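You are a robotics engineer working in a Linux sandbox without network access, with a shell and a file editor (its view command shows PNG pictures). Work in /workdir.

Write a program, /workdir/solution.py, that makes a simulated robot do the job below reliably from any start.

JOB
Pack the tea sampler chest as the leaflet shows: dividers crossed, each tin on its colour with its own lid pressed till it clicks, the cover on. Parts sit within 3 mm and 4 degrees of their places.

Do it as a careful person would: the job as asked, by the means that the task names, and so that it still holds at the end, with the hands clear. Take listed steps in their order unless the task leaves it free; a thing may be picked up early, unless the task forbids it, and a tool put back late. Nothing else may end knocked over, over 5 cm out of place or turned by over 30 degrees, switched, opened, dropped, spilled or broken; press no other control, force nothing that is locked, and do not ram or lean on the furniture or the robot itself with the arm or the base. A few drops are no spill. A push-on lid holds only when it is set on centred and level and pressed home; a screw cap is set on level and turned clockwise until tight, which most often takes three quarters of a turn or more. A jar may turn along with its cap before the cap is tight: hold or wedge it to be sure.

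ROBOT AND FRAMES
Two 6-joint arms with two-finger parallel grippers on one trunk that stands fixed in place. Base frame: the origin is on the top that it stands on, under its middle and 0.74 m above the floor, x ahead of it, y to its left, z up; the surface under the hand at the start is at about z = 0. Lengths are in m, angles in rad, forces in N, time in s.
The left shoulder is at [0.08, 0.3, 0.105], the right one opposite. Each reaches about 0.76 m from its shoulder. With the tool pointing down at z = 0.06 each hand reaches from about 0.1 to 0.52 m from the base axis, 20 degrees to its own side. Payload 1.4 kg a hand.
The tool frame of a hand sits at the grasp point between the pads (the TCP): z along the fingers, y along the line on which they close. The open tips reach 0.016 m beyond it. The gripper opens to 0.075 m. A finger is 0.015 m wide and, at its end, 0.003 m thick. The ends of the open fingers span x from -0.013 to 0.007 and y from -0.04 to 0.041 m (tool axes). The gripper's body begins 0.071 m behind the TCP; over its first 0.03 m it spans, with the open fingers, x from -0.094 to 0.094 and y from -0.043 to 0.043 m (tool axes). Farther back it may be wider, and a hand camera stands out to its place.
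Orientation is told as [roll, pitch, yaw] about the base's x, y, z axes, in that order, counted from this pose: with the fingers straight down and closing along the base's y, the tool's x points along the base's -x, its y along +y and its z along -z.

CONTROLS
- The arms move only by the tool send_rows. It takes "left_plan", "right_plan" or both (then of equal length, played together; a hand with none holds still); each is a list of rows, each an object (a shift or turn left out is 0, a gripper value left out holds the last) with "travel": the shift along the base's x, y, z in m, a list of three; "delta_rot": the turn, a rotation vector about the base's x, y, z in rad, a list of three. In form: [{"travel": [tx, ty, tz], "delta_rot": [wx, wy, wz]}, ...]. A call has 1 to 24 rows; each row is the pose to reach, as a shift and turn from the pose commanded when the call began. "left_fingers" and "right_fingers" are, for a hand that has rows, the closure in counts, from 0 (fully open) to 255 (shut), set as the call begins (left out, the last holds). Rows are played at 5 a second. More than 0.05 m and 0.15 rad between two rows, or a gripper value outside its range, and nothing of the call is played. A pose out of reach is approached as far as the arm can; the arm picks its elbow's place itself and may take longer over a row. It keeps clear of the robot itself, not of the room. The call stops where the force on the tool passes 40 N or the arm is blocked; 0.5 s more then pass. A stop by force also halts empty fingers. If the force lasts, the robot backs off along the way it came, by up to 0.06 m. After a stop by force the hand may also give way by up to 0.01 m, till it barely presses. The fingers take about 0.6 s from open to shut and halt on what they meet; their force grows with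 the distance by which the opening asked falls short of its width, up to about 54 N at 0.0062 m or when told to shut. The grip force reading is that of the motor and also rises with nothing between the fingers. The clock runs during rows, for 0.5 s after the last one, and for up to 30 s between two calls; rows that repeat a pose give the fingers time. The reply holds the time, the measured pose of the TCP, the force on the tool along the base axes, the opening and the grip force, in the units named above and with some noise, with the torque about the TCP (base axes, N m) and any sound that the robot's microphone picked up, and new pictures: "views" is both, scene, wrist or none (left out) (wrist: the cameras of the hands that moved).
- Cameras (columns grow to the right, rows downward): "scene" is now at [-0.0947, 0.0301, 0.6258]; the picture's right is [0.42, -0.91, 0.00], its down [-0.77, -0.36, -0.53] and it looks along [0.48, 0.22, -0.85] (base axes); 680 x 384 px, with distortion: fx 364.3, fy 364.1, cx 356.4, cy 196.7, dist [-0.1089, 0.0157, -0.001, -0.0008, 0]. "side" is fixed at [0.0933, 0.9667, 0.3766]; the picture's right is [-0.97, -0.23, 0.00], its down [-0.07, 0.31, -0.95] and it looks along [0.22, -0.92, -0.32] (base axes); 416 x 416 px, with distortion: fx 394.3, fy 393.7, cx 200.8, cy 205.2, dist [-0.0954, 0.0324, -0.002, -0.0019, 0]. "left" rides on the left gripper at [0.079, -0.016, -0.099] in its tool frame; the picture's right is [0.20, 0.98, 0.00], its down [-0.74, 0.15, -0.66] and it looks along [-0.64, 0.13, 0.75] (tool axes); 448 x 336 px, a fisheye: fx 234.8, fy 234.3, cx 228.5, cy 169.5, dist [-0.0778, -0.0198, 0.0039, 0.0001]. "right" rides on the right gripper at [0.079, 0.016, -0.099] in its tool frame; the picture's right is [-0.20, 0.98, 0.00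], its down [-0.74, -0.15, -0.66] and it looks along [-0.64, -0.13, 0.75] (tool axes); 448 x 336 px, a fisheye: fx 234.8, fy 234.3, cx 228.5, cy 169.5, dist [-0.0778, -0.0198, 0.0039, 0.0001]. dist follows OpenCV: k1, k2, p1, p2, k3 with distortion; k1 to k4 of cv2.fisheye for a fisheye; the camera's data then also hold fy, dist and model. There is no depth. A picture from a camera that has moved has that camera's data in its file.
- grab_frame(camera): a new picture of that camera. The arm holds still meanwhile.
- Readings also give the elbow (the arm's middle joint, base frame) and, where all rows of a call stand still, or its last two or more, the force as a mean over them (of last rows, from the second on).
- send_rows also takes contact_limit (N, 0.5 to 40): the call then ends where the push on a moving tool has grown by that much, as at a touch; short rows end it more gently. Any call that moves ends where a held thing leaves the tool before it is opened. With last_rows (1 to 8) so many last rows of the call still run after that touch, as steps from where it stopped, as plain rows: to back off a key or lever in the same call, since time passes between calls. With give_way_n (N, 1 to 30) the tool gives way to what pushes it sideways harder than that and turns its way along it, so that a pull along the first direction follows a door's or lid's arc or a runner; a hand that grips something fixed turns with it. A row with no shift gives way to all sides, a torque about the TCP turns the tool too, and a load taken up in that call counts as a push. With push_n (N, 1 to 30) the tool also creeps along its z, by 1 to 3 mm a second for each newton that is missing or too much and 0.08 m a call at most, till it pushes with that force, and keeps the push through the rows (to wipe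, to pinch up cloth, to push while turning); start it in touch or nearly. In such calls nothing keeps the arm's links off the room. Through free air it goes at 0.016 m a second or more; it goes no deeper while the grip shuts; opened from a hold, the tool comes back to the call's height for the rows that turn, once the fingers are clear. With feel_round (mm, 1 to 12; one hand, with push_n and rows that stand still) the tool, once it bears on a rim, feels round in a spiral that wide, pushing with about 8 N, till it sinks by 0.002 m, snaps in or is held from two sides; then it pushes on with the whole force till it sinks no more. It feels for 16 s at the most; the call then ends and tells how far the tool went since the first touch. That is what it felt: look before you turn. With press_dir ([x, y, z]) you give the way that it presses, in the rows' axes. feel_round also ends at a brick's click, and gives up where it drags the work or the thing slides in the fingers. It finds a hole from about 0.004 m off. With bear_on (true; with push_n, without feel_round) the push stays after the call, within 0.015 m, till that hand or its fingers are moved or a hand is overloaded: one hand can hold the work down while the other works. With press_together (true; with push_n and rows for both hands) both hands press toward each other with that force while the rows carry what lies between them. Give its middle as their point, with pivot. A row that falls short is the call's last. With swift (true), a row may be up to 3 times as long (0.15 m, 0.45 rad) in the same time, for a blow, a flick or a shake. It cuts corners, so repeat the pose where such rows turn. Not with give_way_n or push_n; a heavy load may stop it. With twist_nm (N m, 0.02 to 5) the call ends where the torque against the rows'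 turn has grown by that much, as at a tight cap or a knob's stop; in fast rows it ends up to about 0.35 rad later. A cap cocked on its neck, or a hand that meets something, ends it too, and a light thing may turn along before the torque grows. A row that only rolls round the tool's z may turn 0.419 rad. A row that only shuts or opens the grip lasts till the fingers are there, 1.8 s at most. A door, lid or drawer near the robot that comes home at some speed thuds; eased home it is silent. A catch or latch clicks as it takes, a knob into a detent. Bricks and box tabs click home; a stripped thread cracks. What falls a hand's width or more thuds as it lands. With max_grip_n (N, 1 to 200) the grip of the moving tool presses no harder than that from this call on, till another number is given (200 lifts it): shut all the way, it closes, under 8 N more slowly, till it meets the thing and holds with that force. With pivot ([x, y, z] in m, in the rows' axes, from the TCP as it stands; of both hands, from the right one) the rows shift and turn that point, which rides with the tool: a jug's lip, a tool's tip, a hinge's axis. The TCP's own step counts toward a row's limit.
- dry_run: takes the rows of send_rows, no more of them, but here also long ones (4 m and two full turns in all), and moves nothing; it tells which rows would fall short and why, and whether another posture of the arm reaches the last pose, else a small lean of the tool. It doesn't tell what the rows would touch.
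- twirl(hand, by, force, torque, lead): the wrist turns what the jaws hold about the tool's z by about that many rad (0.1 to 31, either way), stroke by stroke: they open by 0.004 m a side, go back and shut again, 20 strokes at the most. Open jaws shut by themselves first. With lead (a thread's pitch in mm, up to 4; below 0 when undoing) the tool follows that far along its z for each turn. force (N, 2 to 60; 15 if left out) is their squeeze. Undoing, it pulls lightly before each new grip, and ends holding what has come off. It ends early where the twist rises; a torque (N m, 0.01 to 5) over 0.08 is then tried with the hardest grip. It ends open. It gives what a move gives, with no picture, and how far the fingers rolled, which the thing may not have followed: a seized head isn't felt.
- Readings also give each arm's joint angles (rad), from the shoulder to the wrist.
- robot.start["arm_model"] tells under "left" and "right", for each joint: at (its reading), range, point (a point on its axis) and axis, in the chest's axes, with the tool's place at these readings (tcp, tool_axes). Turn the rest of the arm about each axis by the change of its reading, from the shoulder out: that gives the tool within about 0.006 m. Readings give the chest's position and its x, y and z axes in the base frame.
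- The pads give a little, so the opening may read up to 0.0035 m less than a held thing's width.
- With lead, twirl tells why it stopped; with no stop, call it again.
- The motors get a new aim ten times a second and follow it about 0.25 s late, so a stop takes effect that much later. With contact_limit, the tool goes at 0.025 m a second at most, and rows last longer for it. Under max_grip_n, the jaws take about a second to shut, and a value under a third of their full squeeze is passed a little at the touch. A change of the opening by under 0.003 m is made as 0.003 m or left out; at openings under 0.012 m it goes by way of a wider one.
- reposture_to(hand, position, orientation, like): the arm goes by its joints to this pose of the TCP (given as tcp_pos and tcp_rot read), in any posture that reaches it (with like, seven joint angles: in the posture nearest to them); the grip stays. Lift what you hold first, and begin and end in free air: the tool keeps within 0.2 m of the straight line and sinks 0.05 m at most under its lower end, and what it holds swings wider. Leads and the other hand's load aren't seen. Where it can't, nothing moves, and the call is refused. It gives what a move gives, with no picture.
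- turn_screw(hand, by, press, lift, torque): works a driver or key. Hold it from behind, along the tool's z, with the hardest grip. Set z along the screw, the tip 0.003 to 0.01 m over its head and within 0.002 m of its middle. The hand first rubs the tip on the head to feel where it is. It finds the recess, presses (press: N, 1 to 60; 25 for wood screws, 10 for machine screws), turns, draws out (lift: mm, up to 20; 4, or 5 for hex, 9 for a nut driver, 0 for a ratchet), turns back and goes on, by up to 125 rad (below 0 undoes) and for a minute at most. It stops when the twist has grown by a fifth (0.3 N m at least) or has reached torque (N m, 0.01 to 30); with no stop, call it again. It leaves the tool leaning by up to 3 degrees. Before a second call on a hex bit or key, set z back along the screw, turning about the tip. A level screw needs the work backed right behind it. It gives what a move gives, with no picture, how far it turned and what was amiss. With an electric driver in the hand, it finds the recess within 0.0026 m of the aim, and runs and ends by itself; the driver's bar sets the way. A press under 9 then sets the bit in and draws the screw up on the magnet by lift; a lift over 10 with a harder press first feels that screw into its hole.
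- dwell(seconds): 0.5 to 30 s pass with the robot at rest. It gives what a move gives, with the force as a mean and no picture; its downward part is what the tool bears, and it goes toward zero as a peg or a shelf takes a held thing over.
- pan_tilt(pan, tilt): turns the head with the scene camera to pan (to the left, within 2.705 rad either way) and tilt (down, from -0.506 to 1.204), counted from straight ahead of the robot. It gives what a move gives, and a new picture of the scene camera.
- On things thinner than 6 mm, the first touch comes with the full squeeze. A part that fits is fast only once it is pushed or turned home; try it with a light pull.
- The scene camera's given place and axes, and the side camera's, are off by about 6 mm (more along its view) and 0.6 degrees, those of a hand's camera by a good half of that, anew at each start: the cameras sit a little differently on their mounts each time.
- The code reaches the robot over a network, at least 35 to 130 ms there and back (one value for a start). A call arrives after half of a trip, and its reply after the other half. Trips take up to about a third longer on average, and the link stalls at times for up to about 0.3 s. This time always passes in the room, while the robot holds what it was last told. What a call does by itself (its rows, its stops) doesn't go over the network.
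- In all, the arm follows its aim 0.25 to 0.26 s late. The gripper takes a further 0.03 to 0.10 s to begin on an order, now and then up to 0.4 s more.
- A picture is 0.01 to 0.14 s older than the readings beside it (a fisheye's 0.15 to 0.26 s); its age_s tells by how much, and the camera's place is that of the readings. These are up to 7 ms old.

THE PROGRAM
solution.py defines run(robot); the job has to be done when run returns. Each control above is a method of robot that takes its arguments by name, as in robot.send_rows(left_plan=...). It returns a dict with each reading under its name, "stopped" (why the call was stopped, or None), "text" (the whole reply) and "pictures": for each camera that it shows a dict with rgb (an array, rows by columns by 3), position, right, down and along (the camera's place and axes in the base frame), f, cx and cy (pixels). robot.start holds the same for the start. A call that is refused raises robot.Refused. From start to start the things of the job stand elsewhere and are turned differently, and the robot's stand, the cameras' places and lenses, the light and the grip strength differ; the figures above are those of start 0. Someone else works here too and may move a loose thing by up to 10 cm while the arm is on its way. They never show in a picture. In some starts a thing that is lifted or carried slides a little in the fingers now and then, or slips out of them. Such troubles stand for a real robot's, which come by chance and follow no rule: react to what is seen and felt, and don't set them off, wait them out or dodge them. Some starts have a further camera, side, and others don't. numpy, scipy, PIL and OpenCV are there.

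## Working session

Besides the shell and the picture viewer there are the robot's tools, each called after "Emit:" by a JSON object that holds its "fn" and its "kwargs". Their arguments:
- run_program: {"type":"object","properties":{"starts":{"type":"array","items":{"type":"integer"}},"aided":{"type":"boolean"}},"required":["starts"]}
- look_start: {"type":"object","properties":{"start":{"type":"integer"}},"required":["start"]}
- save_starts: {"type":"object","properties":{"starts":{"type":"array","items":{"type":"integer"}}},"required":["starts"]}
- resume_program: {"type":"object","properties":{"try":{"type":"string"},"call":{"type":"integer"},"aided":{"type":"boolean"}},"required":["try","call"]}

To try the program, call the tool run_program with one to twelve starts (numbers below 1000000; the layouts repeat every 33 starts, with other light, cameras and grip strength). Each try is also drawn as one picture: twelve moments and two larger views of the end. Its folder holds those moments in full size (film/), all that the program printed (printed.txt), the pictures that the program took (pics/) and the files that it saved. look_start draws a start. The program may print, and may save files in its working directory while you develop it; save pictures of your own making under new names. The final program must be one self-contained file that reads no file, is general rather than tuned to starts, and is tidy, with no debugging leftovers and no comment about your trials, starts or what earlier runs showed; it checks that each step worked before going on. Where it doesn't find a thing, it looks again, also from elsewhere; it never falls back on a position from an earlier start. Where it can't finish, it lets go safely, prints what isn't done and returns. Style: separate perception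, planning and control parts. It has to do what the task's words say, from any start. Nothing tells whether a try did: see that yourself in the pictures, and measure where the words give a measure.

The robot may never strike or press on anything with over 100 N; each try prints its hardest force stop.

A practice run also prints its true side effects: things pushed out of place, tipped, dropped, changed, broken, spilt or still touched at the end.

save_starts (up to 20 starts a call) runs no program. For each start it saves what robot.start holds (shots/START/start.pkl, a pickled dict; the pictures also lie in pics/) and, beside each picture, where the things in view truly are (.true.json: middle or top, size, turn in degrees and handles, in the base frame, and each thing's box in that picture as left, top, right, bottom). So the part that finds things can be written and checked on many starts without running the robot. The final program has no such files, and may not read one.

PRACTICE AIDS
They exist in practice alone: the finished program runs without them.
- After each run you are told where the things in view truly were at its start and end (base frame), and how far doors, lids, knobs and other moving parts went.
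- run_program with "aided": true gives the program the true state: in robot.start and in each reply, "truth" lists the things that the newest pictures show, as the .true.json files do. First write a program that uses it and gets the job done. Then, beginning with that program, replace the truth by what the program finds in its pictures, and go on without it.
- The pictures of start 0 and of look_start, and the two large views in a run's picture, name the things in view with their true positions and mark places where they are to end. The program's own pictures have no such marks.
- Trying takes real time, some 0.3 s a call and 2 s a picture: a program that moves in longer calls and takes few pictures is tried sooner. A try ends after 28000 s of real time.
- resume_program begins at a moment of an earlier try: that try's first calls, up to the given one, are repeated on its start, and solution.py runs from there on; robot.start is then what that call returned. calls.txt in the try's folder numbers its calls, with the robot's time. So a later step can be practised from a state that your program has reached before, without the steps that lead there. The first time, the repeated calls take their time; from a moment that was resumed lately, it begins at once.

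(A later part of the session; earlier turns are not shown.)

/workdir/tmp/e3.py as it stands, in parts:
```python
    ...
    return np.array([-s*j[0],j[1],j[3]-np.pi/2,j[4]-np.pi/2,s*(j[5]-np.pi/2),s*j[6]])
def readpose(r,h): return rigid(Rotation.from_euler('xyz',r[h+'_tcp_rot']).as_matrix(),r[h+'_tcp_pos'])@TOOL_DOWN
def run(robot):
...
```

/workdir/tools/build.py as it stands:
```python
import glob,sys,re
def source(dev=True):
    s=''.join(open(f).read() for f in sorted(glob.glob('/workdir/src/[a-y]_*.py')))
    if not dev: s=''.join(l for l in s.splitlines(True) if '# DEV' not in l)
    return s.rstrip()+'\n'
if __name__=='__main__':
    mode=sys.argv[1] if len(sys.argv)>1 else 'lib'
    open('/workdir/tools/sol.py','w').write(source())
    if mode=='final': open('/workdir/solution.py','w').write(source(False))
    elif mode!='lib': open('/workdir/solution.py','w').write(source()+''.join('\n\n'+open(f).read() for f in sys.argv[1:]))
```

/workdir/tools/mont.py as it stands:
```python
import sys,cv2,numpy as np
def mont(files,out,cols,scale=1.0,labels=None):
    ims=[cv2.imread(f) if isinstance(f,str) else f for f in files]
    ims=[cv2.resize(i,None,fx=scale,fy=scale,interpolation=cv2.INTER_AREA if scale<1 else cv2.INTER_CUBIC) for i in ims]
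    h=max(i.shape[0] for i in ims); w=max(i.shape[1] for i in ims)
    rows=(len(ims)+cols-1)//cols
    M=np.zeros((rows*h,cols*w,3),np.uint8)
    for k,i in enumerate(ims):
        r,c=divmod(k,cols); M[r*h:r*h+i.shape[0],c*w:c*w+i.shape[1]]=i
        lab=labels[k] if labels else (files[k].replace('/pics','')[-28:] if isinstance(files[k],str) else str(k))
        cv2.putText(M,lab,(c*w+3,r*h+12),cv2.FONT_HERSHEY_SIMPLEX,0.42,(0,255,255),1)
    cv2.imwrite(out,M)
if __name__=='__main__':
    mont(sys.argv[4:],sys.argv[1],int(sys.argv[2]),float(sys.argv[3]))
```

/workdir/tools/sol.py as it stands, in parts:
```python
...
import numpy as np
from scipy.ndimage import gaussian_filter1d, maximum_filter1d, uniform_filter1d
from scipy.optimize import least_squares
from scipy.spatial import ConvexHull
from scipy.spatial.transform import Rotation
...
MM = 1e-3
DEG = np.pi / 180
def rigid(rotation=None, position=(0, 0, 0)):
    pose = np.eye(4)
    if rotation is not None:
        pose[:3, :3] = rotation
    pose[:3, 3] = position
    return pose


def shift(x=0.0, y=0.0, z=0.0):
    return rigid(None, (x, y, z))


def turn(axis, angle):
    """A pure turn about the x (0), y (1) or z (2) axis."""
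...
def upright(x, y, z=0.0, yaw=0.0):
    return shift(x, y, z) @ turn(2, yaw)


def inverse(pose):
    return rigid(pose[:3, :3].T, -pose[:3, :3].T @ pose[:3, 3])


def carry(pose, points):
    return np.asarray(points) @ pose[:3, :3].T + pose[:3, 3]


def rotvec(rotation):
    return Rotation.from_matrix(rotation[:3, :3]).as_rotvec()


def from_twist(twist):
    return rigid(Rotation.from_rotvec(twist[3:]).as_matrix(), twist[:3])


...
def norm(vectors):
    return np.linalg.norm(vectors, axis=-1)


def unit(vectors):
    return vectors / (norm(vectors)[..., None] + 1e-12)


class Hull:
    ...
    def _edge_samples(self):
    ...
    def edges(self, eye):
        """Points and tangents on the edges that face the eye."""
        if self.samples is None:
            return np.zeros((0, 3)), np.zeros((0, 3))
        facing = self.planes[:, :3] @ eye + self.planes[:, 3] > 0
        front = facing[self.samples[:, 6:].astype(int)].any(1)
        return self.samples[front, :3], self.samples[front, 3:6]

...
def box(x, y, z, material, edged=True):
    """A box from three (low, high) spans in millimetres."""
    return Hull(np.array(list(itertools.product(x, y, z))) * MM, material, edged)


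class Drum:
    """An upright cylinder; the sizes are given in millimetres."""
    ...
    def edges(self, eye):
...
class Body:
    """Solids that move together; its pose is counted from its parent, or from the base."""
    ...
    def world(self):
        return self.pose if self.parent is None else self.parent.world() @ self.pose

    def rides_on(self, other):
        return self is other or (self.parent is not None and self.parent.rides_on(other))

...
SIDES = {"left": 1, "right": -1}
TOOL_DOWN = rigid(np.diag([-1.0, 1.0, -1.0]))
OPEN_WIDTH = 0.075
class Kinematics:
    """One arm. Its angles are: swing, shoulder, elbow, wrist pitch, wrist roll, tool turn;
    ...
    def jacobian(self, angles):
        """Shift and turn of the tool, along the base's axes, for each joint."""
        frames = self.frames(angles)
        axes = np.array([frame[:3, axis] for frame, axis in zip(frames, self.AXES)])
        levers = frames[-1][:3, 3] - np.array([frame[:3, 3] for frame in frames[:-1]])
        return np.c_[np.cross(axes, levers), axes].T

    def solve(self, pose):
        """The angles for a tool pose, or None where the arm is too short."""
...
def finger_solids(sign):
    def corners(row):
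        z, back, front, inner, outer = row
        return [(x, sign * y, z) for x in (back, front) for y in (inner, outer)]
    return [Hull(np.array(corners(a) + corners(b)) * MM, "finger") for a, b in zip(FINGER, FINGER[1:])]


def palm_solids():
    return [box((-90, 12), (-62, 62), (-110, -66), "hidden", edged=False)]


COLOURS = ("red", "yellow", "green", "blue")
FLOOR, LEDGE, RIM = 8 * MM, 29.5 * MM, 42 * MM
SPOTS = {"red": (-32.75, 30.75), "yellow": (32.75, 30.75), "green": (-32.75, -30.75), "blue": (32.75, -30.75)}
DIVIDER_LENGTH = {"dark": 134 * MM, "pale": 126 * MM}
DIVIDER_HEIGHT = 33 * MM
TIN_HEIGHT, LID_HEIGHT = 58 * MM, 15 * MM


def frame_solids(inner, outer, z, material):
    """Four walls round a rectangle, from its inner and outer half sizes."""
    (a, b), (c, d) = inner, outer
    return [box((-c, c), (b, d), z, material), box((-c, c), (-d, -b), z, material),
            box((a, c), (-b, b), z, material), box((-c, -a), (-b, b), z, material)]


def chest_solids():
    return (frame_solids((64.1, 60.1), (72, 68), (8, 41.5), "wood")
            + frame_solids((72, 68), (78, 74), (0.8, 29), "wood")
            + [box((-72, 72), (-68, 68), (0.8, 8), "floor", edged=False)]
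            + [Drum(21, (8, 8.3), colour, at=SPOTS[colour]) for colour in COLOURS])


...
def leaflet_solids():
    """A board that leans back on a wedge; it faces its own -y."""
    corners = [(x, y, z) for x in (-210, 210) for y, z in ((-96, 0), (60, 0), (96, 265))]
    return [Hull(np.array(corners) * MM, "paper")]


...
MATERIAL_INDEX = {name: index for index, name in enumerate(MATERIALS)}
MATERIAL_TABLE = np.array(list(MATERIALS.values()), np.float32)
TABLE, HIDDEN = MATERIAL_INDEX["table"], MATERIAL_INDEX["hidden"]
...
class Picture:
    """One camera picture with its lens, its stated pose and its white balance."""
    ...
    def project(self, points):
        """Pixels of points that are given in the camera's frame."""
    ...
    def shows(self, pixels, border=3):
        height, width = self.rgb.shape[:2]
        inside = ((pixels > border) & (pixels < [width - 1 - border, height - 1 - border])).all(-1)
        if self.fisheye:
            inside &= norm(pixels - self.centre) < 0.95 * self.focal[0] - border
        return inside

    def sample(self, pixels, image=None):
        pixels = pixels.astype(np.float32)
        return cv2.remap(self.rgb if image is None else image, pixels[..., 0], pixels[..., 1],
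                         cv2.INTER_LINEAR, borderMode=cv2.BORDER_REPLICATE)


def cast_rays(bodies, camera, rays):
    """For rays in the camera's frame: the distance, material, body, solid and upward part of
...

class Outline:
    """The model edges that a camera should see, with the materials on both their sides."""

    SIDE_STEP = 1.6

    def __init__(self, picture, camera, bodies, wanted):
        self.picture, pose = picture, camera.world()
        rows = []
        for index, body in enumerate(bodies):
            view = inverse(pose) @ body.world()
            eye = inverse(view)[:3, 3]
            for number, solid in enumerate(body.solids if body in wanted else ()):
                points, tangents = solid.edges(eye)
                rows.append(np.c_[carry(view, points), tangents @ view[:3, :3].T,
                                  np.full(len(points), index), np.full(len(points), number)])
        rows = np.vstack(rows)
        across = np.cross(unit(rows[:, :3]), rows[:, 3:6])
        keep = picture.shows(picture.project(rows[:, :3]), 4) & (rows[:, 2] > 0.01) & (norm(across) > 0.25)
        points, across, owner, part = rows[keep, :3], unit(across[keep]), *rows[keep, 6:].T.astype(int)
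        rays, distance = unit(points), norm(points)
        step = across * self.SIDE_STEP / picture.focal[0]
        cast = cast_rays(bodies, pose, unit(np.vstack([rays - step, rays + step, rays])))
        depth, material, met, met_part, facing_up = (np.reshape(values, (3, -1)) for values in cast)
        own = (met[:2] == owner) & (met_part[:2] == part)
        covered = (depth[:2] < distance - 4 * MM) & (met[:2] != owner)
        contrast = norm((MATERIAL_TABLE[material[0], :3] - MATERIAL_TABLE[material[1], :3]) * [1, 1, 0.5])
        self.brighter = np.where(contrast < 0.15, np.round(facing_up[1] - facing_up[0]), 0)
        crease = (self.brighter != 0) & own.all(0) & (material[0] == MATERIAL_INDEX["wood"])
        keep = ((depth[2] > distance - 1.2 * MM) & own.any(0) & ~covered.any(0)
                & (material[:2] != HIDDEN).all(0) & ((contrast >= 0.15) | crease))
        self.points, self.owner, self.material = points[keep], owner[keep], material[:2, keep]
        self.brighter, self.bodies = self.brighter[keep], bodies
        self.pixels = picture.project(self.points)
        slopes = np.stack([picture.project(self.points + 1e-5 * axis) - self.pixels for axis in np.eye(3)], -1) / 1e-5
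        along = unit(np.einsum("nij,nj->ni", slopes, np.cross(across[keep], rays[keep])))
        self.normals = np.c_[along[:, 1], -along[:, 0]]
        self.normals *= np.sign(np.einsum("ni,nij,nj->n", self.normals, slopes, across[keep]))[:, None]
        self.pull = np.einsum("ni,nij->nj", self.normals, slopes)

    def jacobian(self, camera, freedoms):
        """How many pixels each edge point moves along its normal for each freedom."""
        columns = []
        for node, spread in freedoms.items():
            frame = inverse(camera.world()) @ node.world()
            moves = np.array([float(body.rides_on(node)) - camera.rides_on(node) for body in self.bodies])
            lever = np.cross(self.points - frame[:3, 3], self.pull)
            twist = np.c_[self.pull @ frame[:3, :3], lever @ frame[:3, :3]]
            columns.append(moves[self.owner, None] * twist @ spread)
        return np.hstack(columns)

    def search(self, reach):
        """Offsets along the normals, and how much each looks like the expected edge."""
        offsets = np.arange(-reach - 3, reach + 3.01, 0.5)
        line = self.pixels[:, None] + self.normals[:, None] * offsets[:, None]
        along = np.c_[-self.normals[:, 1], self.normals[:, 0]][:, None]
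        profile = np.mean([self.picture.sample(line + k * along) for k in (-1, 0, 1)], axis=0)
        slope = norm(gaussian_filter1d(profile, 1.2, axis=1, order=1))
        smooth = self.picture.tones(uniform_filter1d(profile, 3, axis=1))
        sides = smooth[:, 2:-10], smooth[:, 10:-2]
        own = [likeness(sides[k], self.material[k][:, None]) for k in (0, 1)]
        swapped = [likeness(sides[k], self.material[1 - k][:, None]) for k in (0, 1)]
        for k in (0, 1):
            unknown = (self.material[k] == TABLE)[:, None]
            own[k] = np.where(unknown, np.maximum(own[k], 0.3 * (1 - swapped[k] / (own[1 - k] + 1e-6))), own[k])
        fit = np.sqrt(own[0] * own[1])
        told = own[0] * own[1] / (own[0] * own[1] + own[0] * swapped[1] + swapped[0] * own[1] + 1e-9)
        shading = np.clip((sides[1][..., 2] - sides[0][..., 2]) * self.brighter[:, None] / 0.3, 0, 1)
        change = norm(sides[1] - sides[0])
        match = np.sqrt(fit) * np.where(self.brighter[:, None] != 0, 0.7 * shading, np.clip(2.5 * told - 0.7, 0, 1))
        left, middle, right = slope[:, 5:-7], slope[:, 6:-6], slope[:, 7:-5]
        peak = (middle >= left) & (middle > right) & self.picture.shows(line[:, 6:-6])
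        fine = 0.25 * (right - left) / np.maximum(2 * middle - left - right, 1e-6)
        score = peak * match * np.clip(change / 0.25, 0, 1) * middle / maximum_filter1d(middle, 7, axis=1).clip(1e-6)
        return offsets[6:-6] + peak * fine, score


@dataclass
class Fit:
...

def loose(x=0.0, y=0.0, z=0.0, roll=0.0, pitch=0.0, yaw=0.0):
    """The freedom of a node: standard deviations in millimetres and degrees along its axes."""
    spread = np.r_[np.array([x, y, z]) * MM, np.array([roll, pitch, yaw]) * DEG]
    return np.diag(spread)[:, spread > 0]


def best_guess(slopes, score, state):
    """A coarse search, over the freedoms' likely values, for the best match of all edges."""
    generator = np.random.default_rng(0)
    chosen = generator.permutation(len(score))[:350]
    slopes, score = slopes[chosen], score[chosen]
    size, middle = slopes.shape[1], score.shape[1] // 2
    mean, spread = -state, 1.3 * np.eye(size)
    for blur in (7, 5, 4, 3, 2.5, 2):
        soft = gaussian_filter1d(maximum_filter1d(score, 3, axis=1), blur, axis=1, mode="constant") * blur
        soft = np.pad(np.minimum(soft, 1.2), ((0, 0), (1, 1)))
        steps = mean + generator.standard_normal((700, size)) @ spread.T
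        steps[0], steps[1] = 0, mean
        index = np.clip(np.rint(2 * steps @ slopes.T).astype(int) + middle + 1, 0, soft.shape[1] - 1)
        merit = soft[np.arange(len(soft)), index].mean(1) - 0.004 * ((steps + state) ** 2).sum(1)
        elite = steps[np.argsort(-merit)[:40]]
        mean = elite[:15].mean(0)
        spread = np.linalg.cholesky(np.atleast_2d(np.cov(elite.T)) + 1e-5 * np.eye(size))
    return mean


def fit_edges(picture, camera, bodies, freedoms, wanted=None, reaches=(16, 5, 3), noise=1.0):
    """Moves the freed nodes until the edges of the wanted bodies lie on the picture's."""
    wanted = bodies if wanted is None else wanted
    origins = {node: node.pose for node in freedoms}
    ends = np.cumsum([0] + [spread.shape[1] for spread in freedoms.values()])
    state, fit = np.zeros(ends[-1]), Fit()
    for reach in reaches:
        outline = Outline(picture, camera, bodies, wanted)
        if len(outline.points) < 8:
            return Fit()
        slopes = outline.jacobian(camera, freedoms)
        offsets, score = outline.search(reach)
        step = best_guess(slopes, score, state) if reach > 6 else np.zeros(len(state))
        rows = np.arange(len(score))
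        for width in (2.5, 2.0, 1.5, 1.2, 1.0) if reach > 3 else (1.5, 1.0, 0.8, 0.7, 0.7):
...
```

```bash
cd /workdir && cp -r src tmp/src_v1 && python3 - <<'E'
s=open('src/c_vision.py').read()
a=s.index('    def jacobian(self, camera, freedoms):');b=s.index('    def search(self, reach):')
s=s[:a]+'''    def jacobian(self, coordinates):
        """How many pixels each edge point moves along its normal for each (node, axis)."""
        twists, columns = {}, np.zeros((len(self.points), len(coordinates)))
        for column, (node, axis) in enumerate(coordinates):
            moves = self.body.rides_on(node) - self.camera.rides_on(node)
            if moves and node not in twists:
                frame = inverse(self.camera.world()) @ node.world()
                lever = np.cross(self.points - frame[:3, 3], self.pull)
                twists[node] = moves * np.c_[self.pull @ frame[:3, :3], lever @ frame[:3, :3]]
            if moves:
                columns[:, column] = twists[node][:, axis]
        return columns

'''+s[b:]
a=s.index('class Outline:');b=s.index('        self.pixels = picture.project(self.points)')
s=s[:a]+'''class Outline:
    """The edges of one body that a camera should see, with the materials on both their sides."""

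    SIDE_STEP = 1.6

    def __init__(self, picture, camera, bodies, body):
        self.picture, self.camera, self.body = picture, camera, body
        view = inverse(camera.world()) @ body.world()
        rows = []
        for number, solid in enumerate(body.solids):
            points, tangents = solid.edges(inverse(view)[:3, 3])
            rows.append(np.c_[carry(view, points), tangents @ view[:3, :3].T, np.full(len(points), number)])
        rows = np.vstack(rows)
        across = np.cross(unit(rows[:, :3]), rows[:, 3:6])
        keep = picture.shows(picture.project(rows[:, :3]), 4) & (rows[:, 2] > 0.01) & (norm(across) > 0.25)
        points, across, part = rows[keep, :3], unit(across[keep]), rows[keep, 6]
        rays, distance, owner = unit(points), norm(points), bodies.index(body)
        step = across * self.SIDE_STEP / picture.focal[0]
        cast = cast_rays(bodies, camera.world(), unit(np.vstack([rays - step, rays + step, rays])))
        depth, material, met, met_part, facing_up = (np.reshape(values, (3, -1)) for values in cast)
        own = (met[:2] == owner) & (met_part[:2] == part)
        covered = (depth[:2] < distance - 4 * MM) & (met[:2] != owner)
        contrast = norm((MATERIAL_TABLE[material[0], :3] - MATERIAL_TABLE[material[1], :3]) * [1, 1, 0.5])
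        brighter = np.where(contrast < 0.15, np.round(facing_up[1] - facing_up[0]), 0)
        crease = (brighter != 0) & own.all(0) & (material[0] == MATERIAL_INDEX["wood"])
        keep = ((depth[2] > distance - 1.2 * MM) & own.any(0) & ~covered.any(0)
                & (material[:2] != HIDDEN).all(0) & ((contrast >= 0.15) | crease))
        self.points, self.material, self.brighter = points[keep], material[:2, keep], brighter[keep]
'''+s[b:]
a=s.index('@dataclass')
s=s[:a]+'''def loose(x=0.0, y=0.0, z=0.0, roll=0.0, pitch=0.0, yaw=0.0):
    """Standard deviations along a node's own axes, given in millimetres and degrees."""
    return np.r_[np.array([x, y, z]) * MM, np.array([roll, pitch, yaw]) * DEG]


class Belief:
    """One joint Gaussian over the errors of all poses that are not exactly known."""

    def __init__(self):
        self.coordinates = []
        self.covariance = np.zeros((0, 0))

    def reset(self, node, spread=np.zeros(6)):
        """Forgets what was known of the node's pose and gives it a new uncertainty."""
        keep = [index for index, (owner, _) in enumerate(self.coordinates) if owner is not node]
        axes = np.flatnonzero(spread)
        self.coordinates = [self.coordinates[index] for index in keep] + [(node, axis) for axis in axes]
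        self.covariance = block_diag(self.covariance[np.ix_(keep, keep)], np.diag(spread[axes] ** 2))

    def blur(self, node, spread):
        growth = [spread[axis] ** 2 * (owner is node) for owner, axis in self.coordinates]
        self.covariance = self.covariance + np.diag(growth)

    def poses(self):
        return {node: node.pose for node, _ in self.coordinates}

    def move(self, origins, errors):
        twists = {node: np.zeros(6) for node in origins}
        for (node, axis), error in zip(self.coordinates, errors):
            twists[node][axis] = error
        for node, twist in twists.items():
            node.pose = origins[node] @ from_twist(twist)


@dataclass
class Fit:
    """How many edge points of a body were expected in a picture, and how many were found."""
    expected: int = 0
    found: int = 0
    accepted: bool = False

    @property
    def share(self):
        return self.found / max(self.expected, 1)


def best_guess(slopes, score):
    """A coarse search, over the likely errors, for the best match of all edge points."""
    generator = np.random.default_rng(0)
    chosen = generator.permutation(len(score))[:350]
    axes = np.linalg.svd(slopes[chosen], full_matrices=False)[2][:6]
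    slopes, score = slopes[chosen] @ axes.T, score[chosen]
    size, middle = len(axes), score.shape[1] // 2
    mean, spread = np.zeros(size), 1.3 * np.eye(size)
    for blur in (7, 5, 4, 3, 2.5, 2):
        soft = gaussian_filter1d(maximum_filter1d(score, 3, axis=1), blur, axis=1, mode="constant") * blur
        soft = np.pad(np.minimum(soft, 1.2), ((0, 0), (1, 1)))
        steps = mean + generator.standard_normal((700, size)) @ spread.T
        steps[0], steps[1] = 0, mean
        index = np.clip(np.rint(2 * steps @ slopes.T).astype(int) + middle + 1, 0, soft.shape[1] - 1)
        merit = soft[np.arange(len(soft)), index].mean(1) - 0.004 * (steps ** 2).sum(1)
        elite = steps[np.argsort(-merit)[:40]]
        mean = elite[:15].mean(0)
        spread = np.linalg.cholesky(np.atleast_2d(np.cov(elite.T)) + 1e-5 * np.eye(size))
    return mean @ axes


def fit_edges(picture, camera, bodies, body, belief, least_share=0.6):
    """Corrects the belief so that the body's edges lie on the picture's; if too few of them
    are found there, everything stays as it was."""
    origins, root = belief.poses(), np.linalg.cholesky(belief.covariance)
    state, fit = np.zeros(len(root)), Fit()
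    for stage in range(3):
        outline = Outline(picture, camera, bodies, body)
        count = len(outline.points)
        if count < 20:
            belief.move(origins, 0 * state)
            return Fit()
        slopes = outline.jacobian(belief.coordinates) @ root
        reach = (int(np.clip(3.5 * norm(slopes).mean() + 2, 4, 30)), 4, 3)[stage]
        offsets, score = outline.search(reach)
        step = best_guess(slopes, score) if reach > 4 else 0 * state
        rows = np.arange(count)
        for width in (2.5, 2.0, 1.5, 1.2, 1.0) if stage < 2 else (1.5, 1.0, 0.8, 0.7, 0.7):
            misses = offsets - (slopes @ step)[:, None]
            merit = score / (1 + (misses / width) ** 2) ** 2
            best = merit.argmax(1)
            weight, miss = merit[rows, best] * min(1.5, 200 / count), misses[rows, best]
            information = slopes.T @ (slopes * weight[:, None]) + np.eye(len(state))
            step = step + np.linalg.solve(information, slopes.T @ (weight * miss) - state - step)
        state = state + step
        belief.move(origins, root @ state)
    matched = (score[rows, best] > 0.15) & (np.abs(miss) < 1.0)
    fit.expected, fit.found = count, int(matched.sum())
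    fit.accepted = fit.share >= least_share and norm(state) < 6
    fit.debug, fit.strain = (outline, matched, miss, weight), norm(state)  # DEV
    if fit.accepted:
        belief.covariance = root @ np.linalg.solve(information, root.T)
    else:
        belief.move(origins, 0 * state)
    return fit


'''
s=s.replace('''    def sample(self, pixels''','''    def sample(self, pixels''')
open('src/c_vision.py','w').write(s)
g=open('src/a_geometry.py').read()
g=g.replace('from scipy.ndimage','from scipy.linalg import block_diag\nfrom scipy.ndimage').replace('from scipy.optimize import least_squares\n','')
open('src/a_geometry.py','w').write(g)
m=open('src/b_models.py').read()
a=m.index('def palm_solids');b=m.index('COLOURS =')
m=m[:a]+'''def palm_solids():
    """The gripper's rail, its motor and the camera's bracket."""
    return [box((-80, 12), (-62, 62), (-105, -66), "hidden", edged=False),
            box((-80, -5), (-35, 35), (-185, -105), "hidden", edged=False),
            box((-5, 100), (-38, 38), (-135, -85), "hidden", edged=False)]


def link_solids():
    """Rough boxes round the links that follow each joint."""
    spans = [[((-40, 55), (-45, 45), (0, 135))], [((-38, 38), (-42, 42), (-20, 290))],
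             [((-35, 275), (-38, 38), (-15, 95))], [((-35, 35), (-38, 38), (-95, 30))], [], []]
    return [[box(*span, "hidden", edged=False) for span in link] for link in spans]


def camera_mount(side):
    right, along = np.array([0.2035 * SIDES[side], 0.9791, 0]), np.array([-0.643, 0.1336 * SIDES[side], 0.7541])
    axes = Rotation.from_matrix(np.array([right, np.cross(along, right), along]).T).as_matrix()
    return rigid(axes, (0.0793, -0.016 * SIDES[side], -0.0993))


def mast_solids():
    return [Drum(46, (0, 65), "hidden", edged=False), Drum(28, (65, 450), "hidden", edged=False)]


'''+m[b:]
open('src/b_models.py','w').write(m)
E
cat > src/d_world.py <<'E'
# ======================================================================================
# Perception: the state of the robot and the things
# ======================================================================================

class Limb:
    """One arm as a chain of nodes. Each joint has an unknown zero, which the pictures correct,
    and some play, which trails the way that the joint last moved."""

    PLAY = np.array([4, 2, 2, 2, 4, 2]) * 1e-3

    def __init__(self, side, belief):
        self.side, self.belief, self.kinematics = side, belief, Kinematics(side)
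        self.zeros, self.links, parent = [], [], None
        for offset, axis, solids in zip(self.kinematics.links, Kinematics.AXES, link_solids()):
            self.zeros.append(Body("zero", (), offset, parent))
            parent = Body("link", solids, None, self.zeros[-1])
            self.links.append(parent)
            belief.reset(self.zeros[-1], 0.025 * np.eye(6)[3 + axis])
        self.tool = Body("palm", palm_solids(), self.kinematics.flange, parent)
        self.fingers = [Body("finger", finger_solids(sign), None, self.tool) for sign in (1, -1)]
        mount = camera_mount(side)
        seat = Body("seat", (), shift(*mount[:3, 3]), self.tool)
        self.camera = Body("camera", (), rigid(mount[:3, :3]), seat)
        belief.reset(seat, loose(3, 3, 3, 0.35, 0.35, 0.35))
        self.read, self.slack, self.width = None, np.zeros(6), OPEN_WIDTH

    def follow(self, reading):
        """Takes over a reading; the farther the arm has moved, the less certain its zeros are."""
        self.read_pose = rigid(Rotation.from_euler("xyz", reading[self.side + "_tcp_rot"]).as_matrix(),
                               reading[self.side + "_tcp_pos"]) @ TOOL_DOWN
        joints, sign = reading[self.side + "_joint angles"], SIDES[self.side]
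        angles = np.array([-sign * joints[0], joints[1], joints[3] - np.pi / 2, joints[4] - np.pi / 2,
                           sign * (joints[5] - np.pi / 2), sign * joints[6]])
        solved = self.kinematics.solve(self.read_pose)
        if solved is not None and np.abs(solved - angles).max() < 0.01:
            angles = solved
        change = np.zeros(6) if self.read is None else angles - self.read
        slack = np.clip(self.slack - change, -self.PLAY, self.PLAY)
        doubts = 0.4 * np.abs(slack - self.slack) + min(0.004, 0.012 * norm(change))
        self.read, self.slack, self.width = angles, slack, reading[self.side + "_width"]
        for zero, link, axis, angle, doubt in zip(self.zeros, self.links, Kinematics.AXES, angles + slack, doubts):
            link.pose = turn(axis, angle)
            self.belief.blur(zero, np.full(6, doubt))
        for finger, sign in zip(self.fingers, (1, -1)):
            finger.pose = shift(0, sign * self.width / 2)

    def offsets(self):
        return np.array([rotvec(zero.pose)[axis] for zero, axis in zip(self.zeros, Kinematics.AXES)])

    def angles(self):
        """The best estimate of the true joint angles."""
        return self.read + self.slack + self.offsets()

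    def bodies(self):
        return self.links[:4] + [self.tool] + self.fingers


E
cat > tools/dv.py <<'E'
import sys,os,pickle,json,glob,time
sys.path.insert(0,'/workdir/tools')
import build; open('/workdir/tools/sol.py','w').write(build.source())
from sol import *
from mont import mont
np.set_printoptions(precision=2,suppress=True,linewidth=170)
def loadshot(f):
    c=json.load(open(f[:-4]+'.json'));c['rgb']=cv2.imread(f)[:,:,::-1].copy();return c
def readpose(r,h): return rigid(Rotation.from_euler('xyz',r[h+'_tcp_rot']).as_matrix(),r[h+'_tcp_pos'])@TOOL_DOWN
def tw(v): return np.r_[v[:3]/MM,v[3:]/DEG]
def draw(pic,fits,s=3,box=None,gamma=.7,label=None):
    if not isinstance(fits,(list,tuple)): fits=[fits]
    fits=[f.debug if hasattr(f,'debug') else f for f in fits if hasattr(f,'debug') or isinstance(f,tuple)]
    im=pic.rgb[:,:,::-1].astype('uint8');H,W=im.shape[:2]
    if box=='auto' and fits:
        U=np.vstack([f[0].pixels for f in fits]);box=[max(0,int(U[:,0].min())-8),max(0,int(U[:,1].min())-8),min(W,int(U[:,0].max())+9),min(H,int(U[:,1].max())+9)]
    x0,y0,x1,y1=box if box and box!='auto' else (0,0,W,H)
    z=(255*(cv2.resize(im[y0:y1,x0:x1],None,fx=s,fy=s,interpolation=cv2.INTER_CUBIC)/255.)**gamma).astype('uint8')
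    for o,m,miss,w in fits:
        for p,k in zip(o.pixels,m):
            cv2.circle(z,(int(((p[0]-x0+.5)*s-.5)*16),int(((p[1]-y0+.5)*s-.5)*16)),13,(0,255,0) if k else (255,0,255),-1,cv2.LINE_AA,4)
    return cv2.rotate(z,cv2.ROTATE_180) if pic.fisheye else z
def truth(s):
    T={}
    for f in glob.glob(f'/workdir/shots/{s}/pics/*.true.json'):
        for t in json.load(open(f))['things']: T[t['name']]=t
    return T
def wire(im,pic,campose,bodies,s=1,col=(0,255,255)):
    for b in bodies:
        V=inverse(campose)@b.world()
        for so in b.solids:
            if isinstance(so,Hull): P=so._edge_samples()[:,:3]
            else:
                e=so.edged;so.edged=True;P=so.edges(inverse(V)[:3,3])[0];so.edged=e
            P=carry(V,P);P=P[P[:,2]>.02]
            for p in pic.project(P): cv2.circle(im,(int((p[0]+.5)*s),int((p[1]+.5)*s)),0,col,-1)
    return im
E
cat > tmp/t9.py <<'E'
import sys; sys.path.insert(0,'tools')
from dv import *
ims=[]
for s in (3,16):
    d=pickle.load(open(f'shots/{s}/start.pkl','rb'));B=Belief();L=[Limb(h,B) for h in SIDES];T=truth(s)
    for l in L: l.follow(d)
    t=T['leaflet'];lf=Body('l',leaflet_solids(),upright(*t['centre'][:2],0,t['yaw']*DEG))
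    for c in ('scene','side'):
        pic=Picture(d['pictures'][c]);im=draw(pic,[],2 if c=='side' else 1.6)
        ims.append(wire(im,pic,pic.pose,L[0].bodies()+L[1].bodies()+[Body('m',mast_solids()),lf],2 if c=='side' else 1.6))
mont(ims,'tmp/m.png',2,.85)
E
python3 tmp/t9.py
```

```text
(no output)
```

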